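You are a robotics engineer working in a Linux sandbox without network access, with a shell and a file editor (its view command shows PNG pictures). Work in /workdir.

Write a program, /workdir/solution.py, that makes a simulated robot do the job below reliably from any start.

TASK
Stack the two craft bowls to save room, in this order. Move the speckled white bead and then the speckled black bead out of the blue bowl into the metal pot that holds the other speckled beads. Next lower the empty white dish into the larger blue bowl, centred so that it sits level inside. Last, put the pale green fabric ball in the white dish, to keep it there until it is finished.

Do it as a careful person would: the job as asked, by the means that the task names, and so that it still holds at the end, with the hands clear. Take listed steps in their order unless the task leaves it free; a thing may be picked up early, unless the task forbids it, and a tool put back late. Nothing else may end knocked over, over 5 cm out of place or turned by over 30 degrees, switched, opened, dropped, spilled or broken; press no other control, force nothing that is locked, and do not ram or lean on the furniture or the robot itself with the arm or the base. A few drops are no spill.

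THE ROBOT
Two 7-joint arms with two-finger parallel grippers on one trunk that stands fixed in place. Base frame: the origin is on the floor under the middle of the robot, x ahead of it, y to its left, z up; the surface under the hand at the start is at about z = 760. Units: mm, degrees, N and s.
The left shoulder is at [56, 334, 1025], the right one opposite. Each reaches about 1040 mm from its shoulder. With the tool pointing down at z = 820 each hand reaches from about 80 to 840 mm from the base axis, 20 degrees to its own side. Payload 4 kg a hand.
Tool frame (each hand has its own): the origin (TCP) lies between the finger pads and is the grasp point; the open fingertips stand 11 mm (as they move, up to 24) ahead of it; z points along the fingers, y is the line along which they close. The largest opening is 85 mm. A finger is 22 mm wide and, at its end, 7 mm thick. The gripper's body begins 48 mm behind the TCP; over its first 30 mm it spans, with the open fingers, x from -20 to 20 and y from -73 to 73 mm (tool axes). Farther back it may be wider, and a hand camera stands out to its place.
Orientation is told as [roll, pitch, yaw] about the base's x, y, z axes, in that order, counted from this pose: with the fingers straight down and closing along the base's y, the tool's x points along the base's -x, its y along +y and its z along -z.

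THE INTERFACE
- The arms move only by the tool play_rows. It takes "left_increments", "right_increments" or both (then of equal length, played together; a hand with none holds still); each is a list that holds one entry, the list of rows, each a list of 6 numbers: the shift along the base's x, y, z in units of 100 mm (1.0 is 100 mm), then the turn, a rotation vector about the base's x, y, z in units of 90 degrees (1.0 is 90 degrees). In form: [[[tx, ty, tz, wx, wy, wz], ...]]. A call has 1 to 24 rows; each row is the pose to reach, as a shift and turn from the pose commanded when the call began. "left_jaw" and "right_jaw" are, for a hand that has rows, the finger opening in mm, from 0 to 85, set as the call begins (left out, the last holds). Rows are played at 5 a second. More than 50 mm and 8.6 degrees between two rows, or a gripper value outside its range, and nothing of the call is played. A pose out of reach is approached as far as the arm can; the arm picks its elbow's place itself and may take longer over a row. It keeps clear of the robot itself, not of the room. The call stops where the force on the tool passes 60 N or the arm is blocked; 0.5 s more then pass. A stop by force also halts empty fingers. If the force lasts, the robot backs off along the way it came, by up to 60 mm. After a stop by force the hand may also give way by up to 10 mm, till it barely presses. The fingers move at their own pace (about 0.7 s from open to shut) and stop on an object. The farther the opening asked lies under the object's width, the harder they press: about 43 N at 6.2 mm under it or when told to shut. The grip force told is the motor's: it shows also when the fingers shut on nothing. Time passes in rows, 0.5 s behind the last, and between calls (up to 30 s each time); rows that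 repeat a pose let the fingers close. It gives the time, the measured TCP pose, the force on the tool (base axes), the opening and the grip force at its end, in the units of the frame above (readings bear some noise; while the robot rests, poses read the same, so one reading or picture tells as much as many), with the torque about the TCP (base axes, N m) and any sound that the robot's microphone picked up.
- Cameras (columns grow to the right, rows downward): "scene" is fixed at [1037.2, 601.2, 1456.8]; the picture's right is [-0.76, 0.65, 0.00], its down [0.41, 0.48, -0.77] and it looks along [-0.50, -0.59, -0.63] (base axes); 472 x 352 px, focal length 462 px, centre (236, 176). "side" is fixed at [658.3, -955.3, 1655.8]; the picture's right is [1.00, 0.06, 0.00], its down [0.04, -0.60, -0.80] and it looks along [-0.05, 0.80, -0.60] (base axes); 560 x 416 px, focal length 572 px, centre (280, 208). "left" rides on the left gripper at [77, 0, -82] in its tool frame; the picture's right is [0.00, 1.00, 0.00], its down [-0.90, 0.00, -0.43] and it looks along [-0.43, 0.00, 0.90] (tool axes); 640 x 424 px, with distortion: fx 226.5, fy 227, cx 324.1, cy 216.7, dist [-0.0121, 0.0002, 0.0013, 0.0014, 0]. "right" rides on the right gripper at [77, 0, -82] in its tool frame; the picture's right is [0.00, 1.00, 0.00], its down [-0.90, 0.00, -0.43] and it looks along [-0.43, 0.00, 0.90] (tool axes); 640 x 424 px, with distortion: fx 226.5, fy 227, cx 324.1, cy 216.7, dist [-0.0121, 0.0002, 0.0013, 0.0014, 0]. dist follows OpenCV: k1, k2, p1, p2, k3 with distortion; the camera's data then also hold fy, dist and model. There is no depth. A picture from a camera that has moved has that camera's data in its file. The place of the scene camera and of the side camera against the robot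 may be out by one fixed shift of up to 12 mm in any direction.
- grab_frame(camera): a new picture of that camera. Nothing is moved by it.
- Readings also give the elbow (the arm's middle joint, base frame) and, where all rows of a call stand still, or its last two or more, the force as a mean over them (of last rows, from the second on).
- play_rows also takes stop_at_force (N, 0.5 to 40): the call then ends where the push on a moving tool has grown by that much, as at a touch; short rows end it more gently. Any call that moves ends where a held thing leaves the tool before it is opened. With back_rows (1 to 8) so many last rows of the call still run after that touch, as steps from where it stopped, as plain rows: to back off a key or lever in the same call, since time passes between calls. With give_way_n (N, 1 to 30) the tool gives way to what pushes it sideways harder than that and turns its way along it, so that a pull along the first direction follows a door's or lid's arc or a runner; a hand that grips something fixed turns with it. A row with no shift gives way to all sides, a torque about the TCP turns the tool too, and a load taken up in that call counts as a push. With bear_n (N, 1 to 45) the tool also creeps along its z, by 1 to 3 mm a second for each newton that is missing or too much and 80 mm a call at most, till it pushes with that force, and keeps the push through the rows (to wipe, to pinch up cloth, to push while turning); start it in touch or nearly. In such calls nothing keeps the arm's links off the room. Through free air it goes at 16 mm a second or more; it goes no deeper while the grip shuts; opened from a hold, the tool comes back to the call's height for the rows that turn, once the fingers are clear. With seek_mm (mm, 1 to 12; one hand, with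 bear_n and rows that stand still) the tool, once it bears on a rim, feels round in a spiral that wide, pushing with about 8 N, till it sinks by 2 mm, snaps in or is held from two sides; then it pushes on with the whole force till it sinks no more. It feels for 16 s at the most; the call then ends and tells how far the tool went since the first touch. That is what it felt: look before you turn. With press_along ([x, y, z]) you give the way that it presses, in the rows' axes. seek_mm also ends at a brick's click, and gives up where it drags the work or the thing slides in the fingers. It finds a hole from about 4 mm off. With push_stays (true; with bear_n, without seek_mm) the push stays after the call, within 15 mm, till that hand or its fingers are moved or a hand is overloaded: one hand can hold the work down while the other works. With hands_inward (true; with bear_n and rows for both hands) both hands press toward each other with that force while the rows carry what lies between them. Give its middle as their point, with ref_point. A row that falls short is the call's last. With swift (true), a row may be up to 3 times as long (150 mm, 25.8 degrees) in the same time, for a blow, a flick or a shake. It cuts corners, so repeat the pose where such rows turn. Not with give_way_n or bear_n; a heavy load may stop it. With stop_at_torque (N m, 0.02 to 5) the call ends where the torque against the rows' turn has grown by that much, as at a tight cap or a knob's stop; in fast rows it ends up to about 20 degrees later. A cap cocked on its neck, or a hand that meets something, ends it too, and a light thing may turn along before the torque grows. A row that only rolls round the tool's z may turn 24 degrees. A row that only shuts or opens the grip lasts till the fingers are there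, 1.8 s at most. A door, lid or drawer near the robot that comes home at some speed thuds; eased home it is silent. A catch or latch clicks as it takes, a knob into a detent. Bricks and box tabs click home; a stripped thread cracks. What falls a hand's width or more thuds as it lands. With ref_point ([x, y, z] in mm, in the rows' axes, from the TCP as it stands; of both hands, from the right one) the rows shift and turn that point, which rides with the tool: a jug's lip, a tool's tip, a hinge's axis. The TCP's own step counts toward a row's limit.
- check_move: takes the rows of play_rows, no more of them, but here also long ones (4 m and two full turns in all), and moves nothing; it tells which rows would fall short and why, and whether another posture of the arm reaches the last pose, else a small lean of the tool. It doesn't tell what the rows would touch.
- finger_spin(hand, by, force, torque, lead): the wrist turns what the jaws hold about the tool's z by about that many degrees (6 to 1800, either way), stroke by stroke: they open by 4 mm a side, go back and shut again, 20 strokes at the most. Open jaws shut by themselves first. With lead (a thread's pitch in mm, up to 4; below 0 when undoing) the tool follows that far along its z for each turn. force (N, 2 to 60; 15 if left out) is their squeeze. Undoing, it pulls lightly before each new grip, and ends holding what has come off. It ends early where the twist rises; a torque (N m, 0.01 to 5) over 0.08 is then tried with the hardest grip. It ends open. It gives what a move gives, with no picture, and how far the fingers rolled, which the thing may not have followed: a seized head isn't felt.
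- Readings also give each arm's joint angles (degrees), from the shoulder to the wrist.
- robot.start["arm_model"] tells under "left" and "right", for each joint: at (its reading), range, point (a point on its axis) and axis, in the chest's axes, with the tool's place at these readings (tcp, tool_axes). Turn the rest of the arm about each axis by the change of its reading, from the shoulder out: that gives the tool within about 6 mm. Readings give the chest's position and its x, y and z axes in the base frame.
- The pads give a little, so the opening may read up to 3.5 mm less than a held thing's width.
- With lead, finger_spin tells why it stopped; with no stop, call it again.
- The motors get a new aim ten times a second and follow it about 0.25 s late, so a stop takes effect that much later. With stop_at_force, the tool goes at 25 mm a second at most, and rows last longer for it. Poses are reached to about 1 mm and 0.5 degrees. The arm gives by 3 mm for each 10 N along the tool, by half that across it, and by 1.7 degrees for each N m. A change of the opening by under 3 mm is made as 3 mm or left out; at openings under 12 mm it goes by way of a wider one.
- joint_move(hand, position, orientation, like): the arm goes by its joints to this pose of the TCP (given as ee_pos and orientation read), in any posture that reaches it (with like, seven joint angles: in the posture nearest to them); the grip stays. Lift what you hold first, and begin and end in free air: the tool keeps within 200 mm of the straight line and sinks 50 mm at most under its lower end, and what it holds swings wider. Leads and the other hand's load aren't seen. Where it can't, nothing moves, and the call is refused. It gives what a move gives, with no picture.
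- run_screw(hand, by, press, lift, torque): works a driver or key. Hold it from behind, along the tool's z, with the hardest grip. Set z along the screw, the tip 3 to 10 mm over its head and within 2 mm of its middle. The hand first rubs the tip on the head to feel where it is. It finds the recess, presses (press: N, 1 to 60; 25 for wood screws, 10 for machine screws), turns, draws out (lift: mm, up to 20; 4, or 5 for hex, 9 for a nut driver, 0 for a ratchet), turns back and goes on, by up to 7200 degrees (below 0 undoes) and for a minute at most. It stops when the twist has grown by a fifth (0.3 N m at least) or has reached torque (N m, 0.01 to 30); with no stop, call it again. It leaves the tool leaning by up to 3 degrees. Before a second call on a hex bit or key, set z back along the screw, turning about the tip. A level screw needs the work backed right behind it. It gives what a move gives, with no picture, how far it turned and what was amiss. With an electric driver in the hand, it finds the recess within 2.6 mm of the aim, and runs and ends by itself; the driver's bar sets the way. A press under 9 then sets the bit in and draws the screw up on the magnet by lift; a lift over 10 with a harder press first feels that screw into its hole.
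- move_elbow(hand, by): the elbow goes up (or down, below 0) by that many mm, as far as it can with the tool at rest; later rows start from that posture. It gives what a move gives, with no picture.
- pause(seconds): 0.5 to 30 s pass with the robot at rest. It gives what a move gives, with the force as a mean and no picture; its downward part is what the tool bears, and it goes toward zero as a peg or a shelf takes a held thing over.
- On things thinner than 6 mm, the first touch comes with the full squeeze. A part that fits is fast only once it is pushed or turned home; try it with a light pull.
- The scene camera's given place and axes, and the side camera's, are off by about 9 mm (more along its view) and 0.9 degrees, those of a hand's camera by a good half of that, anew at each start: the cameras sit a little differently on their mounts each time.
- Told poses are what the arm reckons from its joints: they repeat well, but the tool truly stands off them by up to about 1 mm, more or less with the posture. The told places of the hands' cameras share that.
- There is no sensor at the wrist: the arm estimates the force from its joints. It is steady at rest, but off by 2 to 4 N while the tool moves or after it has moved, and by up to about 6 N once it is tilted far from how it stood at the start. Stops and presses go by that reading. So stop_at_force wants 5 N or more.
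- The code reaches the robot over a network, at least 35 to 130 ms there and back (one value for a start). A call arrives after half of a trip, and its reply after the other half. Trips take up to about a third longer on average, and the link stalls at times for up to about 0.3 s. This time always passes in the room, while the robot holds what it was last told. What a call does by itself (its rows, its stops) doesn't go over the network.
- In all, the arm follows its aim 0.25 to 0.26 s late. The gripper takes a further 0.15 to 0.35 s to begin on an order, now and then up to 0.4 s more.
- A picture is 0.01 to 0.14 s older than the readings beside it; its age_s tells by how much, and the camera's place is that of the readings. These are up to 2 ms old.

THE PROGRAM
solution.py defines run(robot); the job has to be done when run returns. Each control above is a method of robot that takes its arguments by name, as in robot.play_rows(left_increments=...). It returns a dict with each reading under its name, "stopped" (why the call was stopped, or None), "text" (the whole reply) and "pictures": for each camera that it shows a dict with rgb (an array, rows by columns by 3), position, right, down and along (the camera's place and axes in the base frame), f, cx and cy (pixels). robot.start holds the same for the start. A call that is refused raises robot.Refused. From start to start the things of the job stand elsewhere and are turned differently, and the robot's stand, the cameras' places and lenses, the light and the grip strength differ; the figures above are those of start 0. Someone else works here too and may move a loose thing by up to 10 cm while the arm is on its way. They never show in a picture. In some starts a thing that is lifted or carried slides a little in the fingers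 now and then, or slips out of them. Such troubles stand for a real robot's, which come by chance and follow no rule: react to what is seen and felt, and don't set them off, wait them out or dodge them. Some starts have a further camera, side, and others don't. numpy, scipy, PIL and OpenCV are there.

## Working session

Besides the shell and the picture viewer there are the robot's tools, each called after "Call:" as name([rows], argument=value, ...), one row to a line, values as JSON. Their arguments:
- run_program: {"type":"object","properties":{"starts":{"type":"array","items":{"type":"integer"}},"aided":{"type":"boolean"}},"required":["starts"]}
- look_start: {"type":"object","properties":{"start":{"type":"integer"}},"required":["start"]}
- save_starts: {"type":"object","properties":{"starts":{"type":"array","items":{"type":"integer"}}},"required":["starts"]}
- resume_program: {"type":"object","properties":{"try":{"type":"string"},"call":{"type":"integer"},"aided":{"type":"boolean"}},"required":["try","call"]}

Start 0 reads:
clock: 0.0
left_ee_pos: [493.5, 312.5, 1038.7]
left_orientation: [0.0, 0.0, 0.0]
left_contact_force: [0.0, 0.0, 0.0]
left_moment: [0.0, 0.0, 0.0]
left_width: 85.2
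left_grip_force: 0.1
left_joint angles: [-41.1, 38.1, -78.7, 84.8, 37.2, 87.2, 143.2]
left_elbow: [245.0, 504.9, 1360.0]
right_ee_pos: [447.2, -106.2, 1036.6]
right_orientation: [0.0, 0.0, 0.0]
right_contact_force: [0.0, 0.0, 0.0]
right_moment: [0.0, 0.0, 0.0]
right_width: 85.2
right_grip_force: 0.1
right_joint angles: [7.8, 23.1, -32.9, 83.2, 12.6, 77.4, 138.6]
right_elbow: [220.9, -313.9, 1412.9]
chest position: [0.0, -0.1, 1024.9]
chest axes: [[1.0, 0.0, 0.0], [0.0, 1.0, 0.0], [0.0, 0.0, 1.0]]
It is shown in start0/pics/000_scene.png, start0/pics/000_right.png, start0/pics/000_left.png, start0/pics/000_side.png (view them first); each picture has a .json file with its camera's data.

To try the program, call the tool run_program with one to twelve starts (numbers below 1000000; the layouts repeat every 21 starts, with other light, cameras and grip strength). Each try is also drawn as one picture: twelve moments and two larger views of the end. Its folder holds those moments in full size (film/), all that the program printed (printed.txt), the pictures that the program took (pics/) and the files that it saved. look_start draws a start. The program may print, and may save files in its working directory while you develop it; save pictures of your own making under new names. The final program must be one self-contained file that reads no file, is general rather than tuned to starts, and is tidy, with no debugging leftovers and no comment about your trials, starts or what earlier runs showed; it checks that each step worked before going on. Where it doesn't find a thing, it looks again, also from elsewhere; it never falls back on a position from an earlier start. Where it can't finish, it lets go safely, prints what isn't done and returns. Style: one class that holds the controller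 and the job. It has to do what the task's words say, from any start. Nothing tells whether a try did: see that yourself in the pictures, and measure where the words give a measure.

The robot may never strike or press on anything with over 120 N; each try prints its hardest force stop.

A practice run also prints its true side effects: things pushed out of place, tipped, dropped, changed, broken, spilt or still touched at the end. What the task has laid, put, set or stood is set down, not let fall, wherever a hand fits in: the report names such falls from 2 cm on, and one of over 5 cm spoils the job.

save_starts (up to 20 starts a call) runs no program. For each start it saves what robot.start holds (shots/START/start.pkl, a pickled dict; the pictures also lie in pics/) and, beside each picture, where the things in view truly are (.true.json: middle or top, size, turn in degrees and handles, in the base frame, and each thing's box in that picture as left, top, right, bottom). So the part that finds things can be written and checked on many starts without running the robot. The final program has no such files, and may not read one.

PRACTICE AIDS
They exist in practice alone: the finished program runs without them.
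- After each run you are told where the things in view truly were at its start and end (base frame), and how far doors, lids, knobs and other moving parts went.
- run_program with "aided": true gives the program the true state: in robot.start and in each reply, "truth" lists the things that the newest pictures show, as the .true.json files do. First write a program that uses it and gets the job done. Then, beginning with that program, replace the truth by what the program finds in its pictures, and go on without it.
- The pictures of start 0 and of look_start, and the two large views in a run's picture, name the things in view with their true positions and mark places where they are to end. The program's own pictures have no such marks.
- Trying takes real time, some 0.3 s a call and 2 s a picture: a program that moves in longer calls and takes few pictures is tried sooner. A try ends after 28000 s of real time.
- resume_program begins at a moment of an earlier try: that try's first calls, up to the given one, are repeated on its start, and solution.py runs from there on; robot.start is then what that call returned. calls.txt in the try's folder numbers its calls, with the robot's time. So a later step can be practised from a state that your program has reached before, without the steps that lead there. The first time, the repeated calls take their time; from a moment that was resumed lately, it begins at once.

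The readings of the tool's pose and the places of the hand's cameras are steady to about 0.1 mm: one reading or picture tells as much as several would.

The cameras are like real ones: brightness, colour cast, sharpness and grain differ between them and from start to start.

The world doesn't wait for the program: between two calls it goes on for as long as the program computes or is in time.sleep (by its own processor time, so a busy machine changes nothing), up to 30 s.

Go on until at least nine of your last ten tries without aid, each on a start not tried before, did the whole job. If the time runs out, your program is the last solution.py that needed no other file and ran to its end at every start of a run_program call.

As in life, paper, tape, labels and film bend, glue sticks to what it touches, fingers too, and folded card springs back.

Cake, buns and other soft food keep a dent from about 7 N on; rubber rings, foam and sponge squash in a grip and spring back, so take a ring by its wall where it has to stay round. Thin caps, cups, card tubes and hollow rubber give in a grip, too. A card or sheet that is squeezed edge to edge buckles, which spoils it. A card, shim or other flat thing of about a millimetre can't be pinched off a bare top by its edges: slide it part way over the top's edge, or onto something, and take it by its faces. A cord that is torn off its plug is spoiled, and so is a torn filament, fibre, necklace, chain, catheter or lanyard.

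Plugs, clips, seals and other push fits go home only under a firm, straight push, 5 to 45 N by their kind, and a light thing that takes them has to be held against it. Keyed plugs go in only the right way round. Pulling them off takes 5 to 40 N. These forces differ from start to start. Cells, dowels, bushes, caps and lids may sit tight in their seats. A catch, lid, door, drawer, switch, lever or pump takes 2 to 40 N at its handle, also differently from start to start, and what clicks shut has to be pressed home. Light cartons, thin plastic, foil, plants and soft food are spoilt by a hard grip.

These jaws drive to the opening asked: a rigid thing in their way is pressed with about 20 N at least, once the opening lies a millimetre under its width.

```bash
cd /workdir; ls -laR . | head -50; cat start0/pics/*.json; nproc; free -g; python3 -c "import cv2, scipy, numpy, sys; print(cv2.__version__, scipy.__version__, numpy.__version__, sys.version)"; pip list 2>/dev/null
```

```text
.:
total 16
drwxr-xr-x  4 agent agent 4096 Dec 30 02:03 .
drwxr-xr-x 22 root  root  4096 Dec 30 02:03 ..
drwxr-xr-x  2 agent agent 4096 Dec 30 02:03 pics
drwxr-xr-x  3 agent agent 4096 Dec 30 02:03 start0

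./pics:
total 8
drwxr-xr-x 2 agent agent 4096 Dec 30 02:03 .
drwxr-xr-x 4 agent agent 4096 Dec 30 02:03 ..

./start0:
total 12
drwxr-xr-x 3 agent agent 4096 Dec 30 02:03 .
drwxr-xr-x 4 agent agent 4096 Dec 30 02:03 ..
drwxr-xr-x 2 agent agent 4096 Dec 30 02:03 pics

./start0/pics:
total 1392
drwxr-xr-x 2 agent agent   4096 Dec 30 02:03 .
drwxr-xr-x 3 agent agent   4096 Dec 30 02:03 ..
-rw-r--r-- 1 agent agent    269 Jan  1  1970 000_left.json
-rw-r--r-- 1 agent agent 394854 Jan  1  1970 000_left.png
-rw-r--r-- 1 agent agent    269 Jan  1  1970 000_right.json
-rw-r--r-- 1 agent agent 361688 Jan  1  1970 000_right.png
-rw-r--r-- 1 agent agent    196 Jan  1  1970 000_scene.json
-rw-r--r-- 1 agent agent 302531 Jan  1  1970 000_scene.png
-rw-r--r-- 1 agent agent    195 Jan  1  1970 000_side.json
-rw-r--r-- 1 agent agent 332957 Jan  1  1970 000_side.png
{"position": [415.4, 312.6, 1121.1], "right": [0.0017, 1.0, 0.0012], "down": [0.9032, -0.002, 0.4295], "along": [0.4295, 0.0004, -0.9032], "f": 226.5, "cx": 324.1, "cy": 216.7, "fy": 227.0, "dist": [-0.0121, 0.0002, 0.0013, 0.0014, 0], "model": "radial", "age_s": 0.02}{"position": [370.9, -106.9, 1118.5], "right": [0.0012, 1.0, 0.0021], "down": [0.9033, -0.002, 0.429], "along": [0.429, 0.0014, -0.9033], "f": 226.5, "cx": 324.1, "cy": 216.7, "fy": 227.0, "dist": [-0.0121, 0.0002, 0.0013, 0.0014, 0], "model": "radial", "age_s": 0.014}{"position": [1037.2, 601.2, 1456.8], "right": [-0.7634, 0.6459, 0.0], "down": [0.409, 0.4834, -0.7739], "along": [-0.4999, -0.5908, -0.6332], "f": 462.1, "cx": 236.0, "cy": 176.0, "age_s": 0.021}{"position": [658.3, -955.3, 1655.8], "right": [0.9979, 0.0643, 0.0], "down": [0.0387, -0.6014, -0.798], "along": [-0.0513, 0.7964, -0.6026], "f": 571.5, "cx": 280.0, "cy": 208.0, "age_s": 0.042}2
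               total        used        free      shared  buff/cache   available
Mem:               3           0           3           0           0           3
Swap:              0           0           0
4.12.0 1.16.1 2.3.5 3.13.15 (main, Aug  5 2026, 12:25:43) [GCC 15.3.0]
```

View /workdir/start0/pics/000_scene.png

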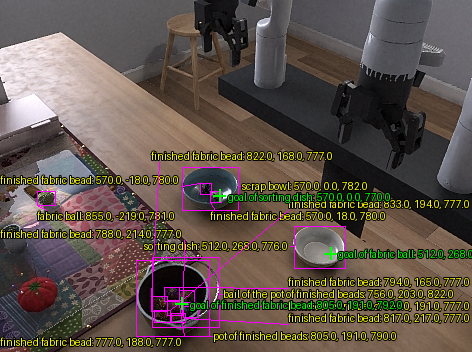

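View /workdir/start0/pics/000_right.png

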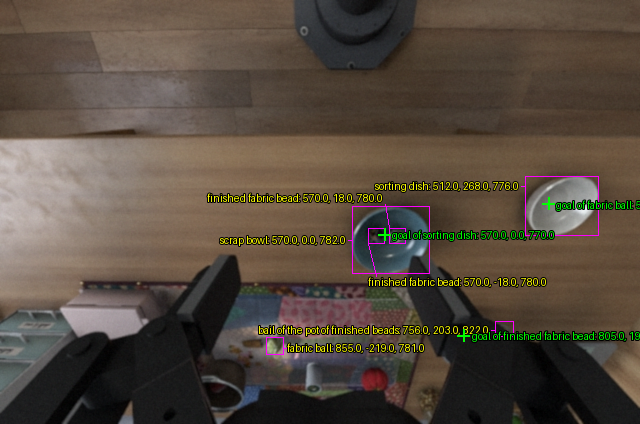

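View /workdir/start0/pics/000_left.png

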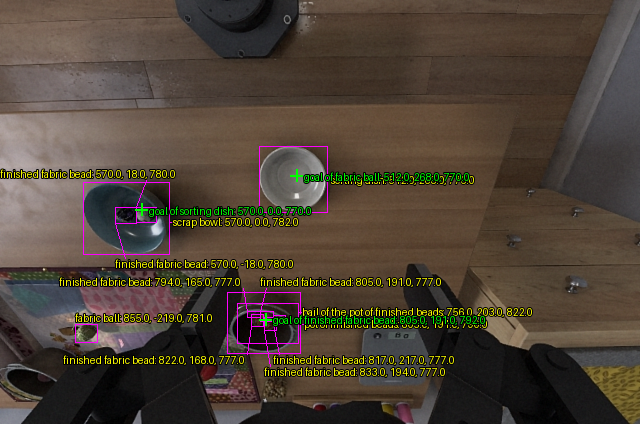

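View /workdir/start0/pics/000_side.png

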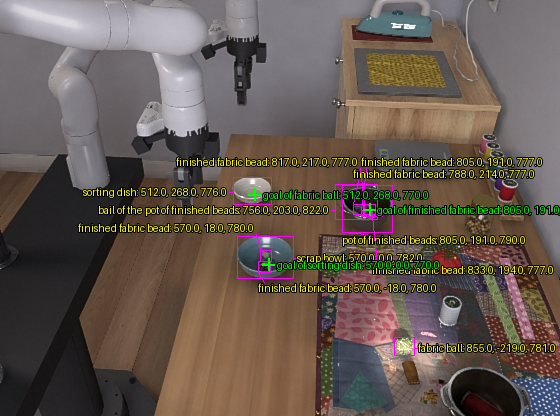

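Call:
save_starts(starts=[0,1,2,3,4,5,6,7,8,9,10,11,12,13,14,15,16,17,18,19])

```text
shots/0: start.pkl, pics/000_scene.true.json, pics/000_right.true.json, pics/000_left.true.json, pics/000_side.true.json
shots/1: start.pkl, pics/000_scene.true.json, pics/000_right.true.json, pics/000_left.true.json, pics/000_side.true.json
shots/2: start.pkl, pics/000_scene.true.json, pics/000_right.true.json, pics/000_left.true.json, pics/000_side.true.json
shots/3: start.pkl, pics/000_scene.true.json, pics/000_right.true.json, pics/000_left.true.json, pics/000_side.true.json
shots/4: start.pkl, pics/000_scene.true.json, pics/000_right.true.json, pics/000_left.true.json, pics/000_side.true.json
shots/5: start.pkl, pics/000_scene.true.json, pics/000_right.true.json, pics/000_left.true.json, pics/000_side.true.json
shots/6: start.pkl, pics/000_scene.true.json, pics/000_right.true.json, pics/000_left.true.json, pics/000_side.true.json
shots/7: start.pkl, pics/000_scene.true.json, pics/000_right.true.json, pics/000_left.true.json, pics/000_side.true.json
shots/8: start.pkl, pics/000_scene.true.json, pics/000_right.true.json, pics/000_left.true.json, pics/000_side.true.json
shots/9: start.pkl, pics/000_scene.true.json, pics/000_right.true.json, pics/000_left.true.json, pics/000_side.true.json
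shots/10: start.pkl, pics/000_scene.true.json, pics/000_right.true.json, pics/000_left.true.json, pics/000_side.true.json
shots/11: start.pkl, pics/000_scene.true.json, pics/000_right.true.json, pics/000_left.true.json, pics/000_side.true.json
shots/12: start.pkl, pics/000_scene.true.json, pics/000_right.true.json, pics/000_left.true.json, pics/000_side.true.json
shots/13: start.pkl, pics/000_scene.true.json, pics/000_right.true.json, pics/000_left.true.json, pics/000_side.true.json
shots/14: start.pkl, pics/000_scene.true.json, pics/000_right.true.json, pics/000_left.true.json, pics/000_side.true.json
shots/15: start.pkl, pics/000_scene.true.json, pics/000_right.true.json, pics/000_left.true.json, pics/000_side.true.json
shots/16: start.pkl, pics/000_scene.true.json, pics/000_right.true.json, pics/000_left.true.json, pics/000_side.true.json
shots/17: start.pkl, pics/000_scene.true.json, pics/000_right.true.json, pics/000_left.true.json, pics/000_side.true.json
shots/18: start.pkl, pics/000_scene.true.json, pics/000_right.true.json, pics/000_left.true.json, pics/000_side.true.json
shots/19: start.pkl, pics/000_scene.true.json, pics/000_right.true.json, pics/000_left.true.json, pics/000_side.true.json
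```

```bash
cd /workdir; ls shots/0 shots/0/pics; cat shots/0/pics/000_scene.true.json; echo; python3 -c "
import pickle
d=pickle.load(open('shots/0/start.pkl','rb'))
for k,v in d.items():
    if k=='pictures':
        for c,p in v.items(): print(c,{a:(b if a!='rgb' else b.shape) for a,b in p.items()})
    else: print(k,repr(v))
"
```

```text
shots/0:
pics
start.pkl

shots/0/pics:
000_left.json
000_left.png
000_left.true.json
000_right.json
000_right.png
000_right.true.json
000_scene.json
000_scene.png
000_scene.true.json
000_side.json
000_side.png
000_side.true.json
{"time_s": 0.0, "things": [{"name": "finished fabric bead", "centre": [570.0, 18.0, 780.0], "size": [26.0, 26.0, 25.0], "yaw": -90.0, "tilt": 0, "foot_top_z": [767.0, 792.0], "box": [210, 191, 221, 202]}, {"name": "pot of finished beads", "centre": [805.0, 191.0, 790.0], "size": [122.0, 148.0, 61.0], "yaw": 166.0, "tilt": 0, "foot_top_z": [760.0, 821.0], "box": [136, 260, 209, 336]}, {"name": "finished fabric bead", "centre": [570.0, -18.0, 780.0], "size": [26.0, 26.0, 25.0], "yaw": -90.0, "tilt": 0, "foot_top_z": [767.0, 792.0], "box": [200, 183, 211, 194]}, {"name": "sorting dish", "centre": [512.0, 268.0, 776.0], "size": [100.0, 98.0, 31.0], "yaw": -145.0, "tilt": 0, "foot_top_z": [760.0, 791.0], "box": [294, 226, 345, 268]}, {"name": "scrap bowl", "centre": [570.0, 0.0, 782.0], "size": [124.0, 121.0, 43.0], "yaw": -90.0, "tilt": 0, "foot_top_z": [760.0, 803.0], "box": [182, 167, 238, 210]}, {"name": "fabric ball", "centre": [855.0, -219.0, 781.0], "size": [34.0, 36.0, 30.0], "yaw": -90.0, "tilt": 0, "foot_top_z": [766.0, 796.0], "box": [37, 191, 55, 205]}, {"name": "bail of the pot of finished beads", "centre": [756.0, 203.0, 822.0], "handles": [[729.0, 209.0, 822.0]], "moves": "turns", "axis": [0.24,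 0.97, 0.0], "pivot": [813.0, 189.0, 819.0], "now": -0.0, "shut_open": [0.0, 165.0], "box": [152, 257, 219, 327]}, {"name": "finished fabric bead", "centre": [777.0, 188.0, 777.0], "size": [26.0, 26.0, 25.0], "yaw": 66.0, "tilt": 0, "foot_top_z": [764.0, 789.0], "box": [179, 290, 194, 304]}, {"name": "finished fabric bead", "centre": [788.0, 214.0, 777.0], "size": [26.0, 26.0, 25.0], "yaw": 66.0, "tilt": 0, "foot_top_z": [764.0, 789.0], "box": [183, 302, 198, 317]}, {"name": "finished fabric bead", "centre": [805.0, 191.0, 777.0], "size": [26.0, 26.0, 25.0], "yaw": 66.0, "tilt": 0, "foot_top_z": [764.0, 789.0], "box": [167, 300, 182, 315]}, {"name": "finished fabric bead", "centre": [794.0, 165.0, 777.0], "size": [26.0, 26.0, 25.0], "yaw": 66.0, "tilt": 0, "foot_top_z": [764.0, 789.0], "box": [164, 287, 179, 301]}, {"name": "finished fabric bead", "centre": [817.0, 217.0, 777.0], "size": [26.0, 26.0, 25.0], "yaw": 66.0, "tilt": 0, "foot_top_z": [764.0, 789.0], "box": [171, 313, 185, 322]}, {"name": "finished fabric bead", "centre": [822.0, 168.0, 777.0], "size": [26.0, 26.0, 25.0], "yaw": 66.0, "tilt": 0, "foot_top_z": [764.0, 789.0], "box": [151, 296, 167, 311]}, {"name": "finished fabric bead", "centre": [833.0, 194.0, 777.0], "size": [26.0, 26.0, 25.0], "yaw": 66.0, "tilt": 0, "foot_top_z": [764.0, 789.0], "box": [154, 310, 170, 322]}]}
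stopped None
text 'clock: 0.0\nleft_ee_pos: [493.5, 312.5, 1038.7]\nleft_orientation: [0.0, 0.0, 0.0]\nleft_contact_force: [0.0, 0.0, 0.0]\nleft_moment: [0.0, 0.0, 0.0]\nleft_width: 85.2\nleft_grip_force: 0.1\nleft_joint angles: [-41.1, 38.1, -78.7, 84.8, 37.2, 87.2, 143.2]\nleft_elbow: [245.0, 504.9, 1360.0]\nright_ee_pos: [447.2, -106.2, 1036.6]\nright_orientation: [0.0, 0.0, 0.0]\nright_contact_force: [0.0, 0.0, 0.0]\nright_moment: [0.0, 0.0, 0.0]\nright_width: 85.2\nright_grip_force: 0.1\nright_joint angles: [7.8, 23.1, -32.9, 83.2, 12.6, 77.4, 138.6]\nright_elbow: [220.9, -313.9, 1412.9]\nchest position: [0.0, -0.1, 1024.9]\nchest axes: [[1.0, 0.0, 0.0], [0.0, 1.0, 0.0], [0.0, 0.0, 1.0]]'
clock 0.0
left_ee_pos [493.5, 312.5, 1038.7]
left_orientation [0.0, 0.0, 0.0]
left_contact_force [0.0, 0.0, 0.0]
left_moment [0.0, 0.0, 0.0]
left_width 85.2
left_grip_force 0.1
left_joint angles [-41.1, 38.1, -78.7, 84.8, 37.2, 87.2, 143.2]
left_elbow [245.0, 504.9, 1360.0]
right_ee_pos [447.2, -106.2, 1036.6]
right_orientation [0.0, 0.0, 0.0]
right_contact_force [0.0, 0.0, 0.0]
right_moment [0.0, 0.0, 0.0]
right_width 85.2
right_grip_force 0.1
right_joint angles [7.8, 23.1, -32.9, 83.2, 12.6, 77.4, 138.6]
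right_elbow [220.9, -313.9, 1412.9]
chest position [0.0, -0.1, 1024.9]
chest axes [[1.0, 0.0, 0.0], [0.0, 1.0, 0.0], [0.0, 0.0, 1.0]]
scene {'position': array([1037.2,  601.2, 1456.8]), 'right': array([-0.7634,  0.6459,  0.    ]), 'down': array([ 0.409 ,  0.4834, -0.7739]), 'along': array([-0.4999, -0.5908, -0.6332]), 'f': 462.1, 'cx': 236.0, 'cy': 176.0, 'age_s': 0.021, 'rgb': (352, 472, 3)}
right {'position': array([ 370.9, -106.9, 1118.5]), 'right': array([0.0012, 1.    , 0.0021]), 'down': array([ 0.9033, -0.002 ,  0.429 ]), 'along': array([ 0.429 ,  0.0014, -0.9033]), 'f': 226.5, 'cx': 324.1, 'cy': 216.7, 'fy': 227.0, 'dist': array([-0.0121,  0.0002,  0.0013,  0.0014,  0.    ]), 'model': 'radial', 'age_s': 0.014, 'rgb': (424, 640, 3)}
left {'position': array([ 415.4,  312.6, 1121.1]), 'right': array([0.0017, 1.    , 0.0012]), 'down': array([ 0.9032, -0.002 ,  0.4295]), 'along': array([ 4.295e-01,  4.000e-04, -9.032e-01]), 'f': 226.5, 'cx': 324.1, 'cy': 216.7, 'fy': 227.0, 'dist': array([-0.0121,  0.0002,  0.0013,  0.0014,  0.    ]), 'model': 'radial', 'age_s': 0.02, 'rgb': (424, 640, 3)}
side {'position': array([ 658.3, -955.3, 1655.8]), 'right': array([0.9979, 0.0643, 0.    ]), 'down': array([ 0.0387, -0.6014, -0.798 ]), 'along': array([-0.0513,  0.7964, -0.6026]), 'f': 571.5, 'cx': 280.0, 'cy': 208.0, 'age_s': 0.042, 'rgb': (416, 560, 3)}
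arm_model {'left': {'at': [-41.06, 38.08, -78.66, 84.8, 37.25, 87.15, 143.2], 'range': [[-175.0, 175.0], [-126.0, 126.0], [-175.0, 175.0], [2.0, 145.0], [-175.0, 175.0], [-117.0, 117.0], [-175.0, 175.0]], 'point': [[60.0, 330.0, -128.4], [56.5, 334.1, 0.0], [150.1, 424.1, 165.6], [245.1, 505.1, 335.1], [408.9, 376.2, 328.6], [493.5, 312.7, 323.4], [493.4, 312.5, 155.9]], 'axis': [[0.0, 0.0, -1.0], [-0.6568, 0.7541, 0.0], [0.465, 0.4051, 0.7872], [0.4528, 0.6552, -0.6047], [0.7997, -0.5983, -0.0495], [0.5991, 0.8007, -0.0002], [0.0001, -0.0003, -1.0]], 'slides': [False, False, False, False, False, False, False], 'tcp': [493.4, 312.5, 13.9], 'tool_axes': [[-1.0, 0.0001, -0.0001], [0.0001, 1.0, -0.0003], [0.0001, -0.0003, -1.0]]}, 'right': {'at': [7.8, 23.08, -32.92, 83.23, 12.59, 77.38, 138.64], 'range': [[-175.0, 175.0], [-126.0, 126.0], [-175.0, 175.0], [2.0, 145.0], [-175.0, 175.0], [-117.0, 117.0], [-175.0, 175.0]], 'point': [[60.0, -330.0, -128.4], [60.7, -335.3, 0.0], [143.3, -330.5, 193.5], [221.1, -314.4, 388.4], [369.9, -175.1, 344.3], [447.4, -106.6, 321.2], [447.2, -106.4, 153.7]], 'axis': [[0.0, 0.0, 1.0], [-0.1357, 0.9908, 0.0], [-0.3884, -0.0532, -0.92], [-0.6092, 0.7639, 0.213], [-0.7324, -0.645, 0.2183], [-0.6608, 0.7505, 0.0004], [0.0001, -0.0004, 1.0]], 'slides': [False, False, False, False, False, False, False], 'tcp': [447.2, -106.4, 11.7], 'tool_axes': [[-1.0, 0.0, 0.0001], [0.0, 1.0, 0.0004], [-0.0001, 0.0004, -1.0]]}}
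```

Call:
save_starts(starts=[20,21,22,23,24,25,26,27,28,29,30,31,32,33,34,35,36,37,38,39])

```text
shots/20: start.pkl, pics/000_scene.true.json, pics/000_right.true.json, pics/000_left.true.json, pics/000_side.true.json
shots/21: start.pkl, pics/000_scene.true.json, pics/000_right.true.json, pics/000_left.true.json, pics/000_side.true.json
shots/22: start.pkl, pics/000_scene.true.json, pics/000_right.true.json, pics/000_left.true.json, pics/000_side.true.json
shots/23: start.pkl, pics/000_scene.true.json, pics/000_right.true.json, pics/000_left.true.json, pics/000_side.true.json
shots/24: start.pkl, pics/000_scene.true.json, pics/000_right.true.json, pics/000_left.true.json, pics/000_side.true.json
shots/25: start.pkl, pics/000_scene.true.json, pics/000_right.true.json, pics/000_left.true.json, pics/000_side.true.json
shots/26: start.pkl, pics/000_scene.true.json, pics/000_right.true.json, pics/000_left.true.json, pics/000_side.true.json
shots/27: start.pkl, pics/000_scene.true.json, pics/000_right.true.json, pics/000_left.true.json, pics/000_side.true.json
shots/28: start.pkl, pics/000_scene.true.json, pics/000_right.true.json, pics/000_left.true.json, pics/000_side.true.json
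shots/29: start.pkl, pics/000_scene.true.json, pics/000_right.true.json, pics/000_left.true.json, pics/000_side.true.json
shots/30: start.pkl, pics/000_scene.true.json, pics/000_right.true.json, pics/000_left.true.json, pics/000_side.true.json
shots/31: start.pkl, pics/000_scene.true.json, pics/000_right.true.json, pics/000_left.true.json, pics/000_side.true.json
shots/32: start.pkl, pics/000_scene.true.json, pics/000_right.true.json, pics/000_left.true.json, pics/000_side.true.json
shots/33: start.pkl, pics/000_scene.true.json, pics/000_right.true.json, pics/000_left.true.json, pics/000_side.true.json
shots/34: start.pkl, pics/000_scene.true.json, pics/000_right.true.json, pics/000_left.true.json, pics/000_side.true.json
shots/35: start.pkl, pics/000_scene.true.json, pics/000_right.true.json, pics/000_left.true.json, pics/000_side.true.json
shots/36: start.pkl, pics/000_scene.true.json, pics/000_right.true.json, pics/000_left.true.json, pics/000_side.true.json
shots/37: start.pkl, pics/000_scene.true.json, pics/000_right.true.json, pics/000_left.true.json, pics/000_side.true.json
shots/38: start.pkl, pics/000_scene.true.json, pics/000_right.true.json, pics/000_left.true.json, pics/000_side.true.json
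shots/39: start.pkl, pics/000_scene.true.json, pics/000_right.true.json, pics/000_left.true.json, pics/000_side.true.json
```

```bash
cd /workdir; mkdir -p dev; cat > dev/summ.py <<'E'
import pickle, json, glob, numpy as np
for s in range(40):
    d=pickle.load(open(f'shots/{s}/start.pkl','rb'))
    T={}
    for f in glob.glob(f'shots/{s}/pics/*.true.json'):
        for t in json.load(open(f))['things']:
            T[(t['name'],tuple(t['centre']))]=t
    print('---',s,list(d['pictures']),d['left_ee_pos'],d['right_ee_pos'],d['left_orientation'],d['right_orientation'],d['chest position'], d['pictures']['scene']['position'], d['pictures']['scene']['f'])
    nb=0
    bowl=[t for t in T.values() if t['name']=='scrap bowl']
    for t in T.values():
        if t['name']=='finished fabric bead':
            if bowl and np.hypot(*(np.array(t['centre'])-bowl[0]['centre'])[:2])<60: print('   bead',t['centre'],t['size'],t['foot_top_z'])
            else: nb+=1
        elif 'bail' in t['name']: print('   bail',t['centre'],t['handles'],t['now'])
        else: print('  ',t['name'],t['centre'],t['size'],t['yaw'],t['foot_top_z'])
    print('   pot beads',nb)
E
python3 dev/summ.py | head -220
```

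```text
--- 0 ['scene', 'right', 'left', 'side'] [493.5, 312.5, 1038.7] [447.2, -106.2, 1036.6] [0.0, 0.0, 0.0] [0.0, 0.0, 0.0] [0.0, -0.1, 1024.9] [1037.2  601.2 1456.8] 462.1
   bead [570.0, 18.0, 780.0] [26.0, 26.0, 25.0] [767.0, 792.0]
   pot of finished beads [805.0, 191.0, 790.0] [122.0, 148.0, 61.0] 166.0 [760.0, 821.0]
   bead [570.0, -18.0, 780.0] [26.0, 26.0, 25.0] [767.0, 792.0]
   sorting dish [512.0, 268.0, 776.0] [100.0, 98.0, 31.0] -145.0 [760.0, 791.0]
   scrap bowl [570.0, 0.0, 782.0] [124.0, 121.0, 43.0] -90.0 [760.0, 803.0]
   fabric ball [855.0, -219.0, 781.0] [34.0, 36.0, 30.0] -90.0 [766.0, 796.0]
   bail [756.0, 203.0, 822.0] [[729.0, 209.0, 822.0]] -0.0
   pot beads 7
--- 1 ['scene', 'right', 'left', 'side'] [423.6, 340.8, 1087.1] [375.6, -17.9, 1079.8] [0.0, 0.0, 0.1] [-0.1, 0.1, 0.0] [-0.1, -0.1, 1024.9] [ 895.6 -397.9 1578.6] 327.8
   bead [520.0, 68.0, 780.0] [26.0, 26.0, 25.0] [767.0, 792.0]
   pot of finished beads [676.0, 374.0, 790.0] [122.0, 148.0, 61.0] -176.0 [760.0, 821.0]
   bead [520.0, 32.0, 780.0] [26.0, 26.0, 25.0] [767.0, 792.0]
   sorting dish [483.0, 406.0, 776.0] [100.0, 98.0, 31.0] 100.0 [760.0, 791.0]
   scrap bowl [520.0, 50.0, 782.0] [124.0, 121.0, 43.0] -90.0 [760.0, 803.0]
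   fabric ball [805.0, -170.0, 781.0] [34.0, 36.0, 30.0] -90.0 [766.0, 796.0]
   bail [626.0, 371.0, 822.0] [[598.0, 369.0, 822.0]] -0.0
   pot beads 7
--- 2 ['scene', 'right', 'left', 'side'] [462.2, 285.6, 1062.1] [493.6, -227.8, 1041.8] [-0.1, 0.0, 0.0] [0.0, 0.0, -0.1] [0.2, 0.1, 1024.5] [ 859.6 -615.4 1413.8] 389.9
   bead [570.0, 18.0, 780.0] [26.0, 26.0, 25.0] [767.0, 792.0]
   pot of finished beads [898.0, 193.0, 790.0] [122.0, 148.0, 61.0] 155.0 [760.0, 821.0]
   bead [570.0, -18.0, 780.0] [26.0, 26.0, 25.0] [767.0, 792.0]
   sorting dish [553.0, 171.0, 776.0] [100.0, 98.0, 31.0] 172.0 [760.0, 791.0]
   scrap bowl [570.0, 0.0, 782.0] [124.0, 121.0, 43.0] -90.0 [760.0, 803.0]
   fabric ball [855.0, -220.0, 781.0] [34.0, 36.0, 30.0] -90.0 [766.0, 796.0]Traceback (most recent call last):
  File "/workdir/dev/summ.py", line 16, in <module>
    else: print('  ',t['name'],t['centre'],t['size'],t['yaw'],t['foot_top_z'])
                                           ~^^^^^^^^
KeyError: 'size'
```

```bash
cd /workdir; cat > dev/mont.py <<'E'
import pickle, sys, numpy as np, cv2
cam=sys.argv[1]; ss=[int(x) for x in sys.argv[3:]]
ims=[]
for s in ss:
    d=pickle.load(open(f'shots/{s}/start.pkl','rb'))
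    if cam not in d['pictures']: continue
    im=d['pictures'][cam]['rgb'][:,:,::-1].copy()
    cv2.putText(im,str(s),(5,20),0,0.7,(0,255,255),2)
    ims.append(im)
h=max(i.shape[0] for i in ims); w=max(i.shape[1] for i in ims)
ims=[cv2.copyMakeBorder(i,0,h-i.shape[0],0,w-i.shape[1],0) for i in ims]
n=3 if w>500 else 4
while len(ims)%n: ims.append(np.zeros_like(ims[0]))
cv2.imwrite(sys.argv[2],np.vstack([np.hstack(ims[i:i+n]) for i in range(0,len(ims),n)]))
E
python3 dev/mont.py scene dev/m1.png 0 1 2 3 4 5 6 7 8 9 10 11; python3 dev/mont.py scene dev/m2.png 12 13 14 15 16 17 18 19 20 21 22 23
```

```text
(no output)
```

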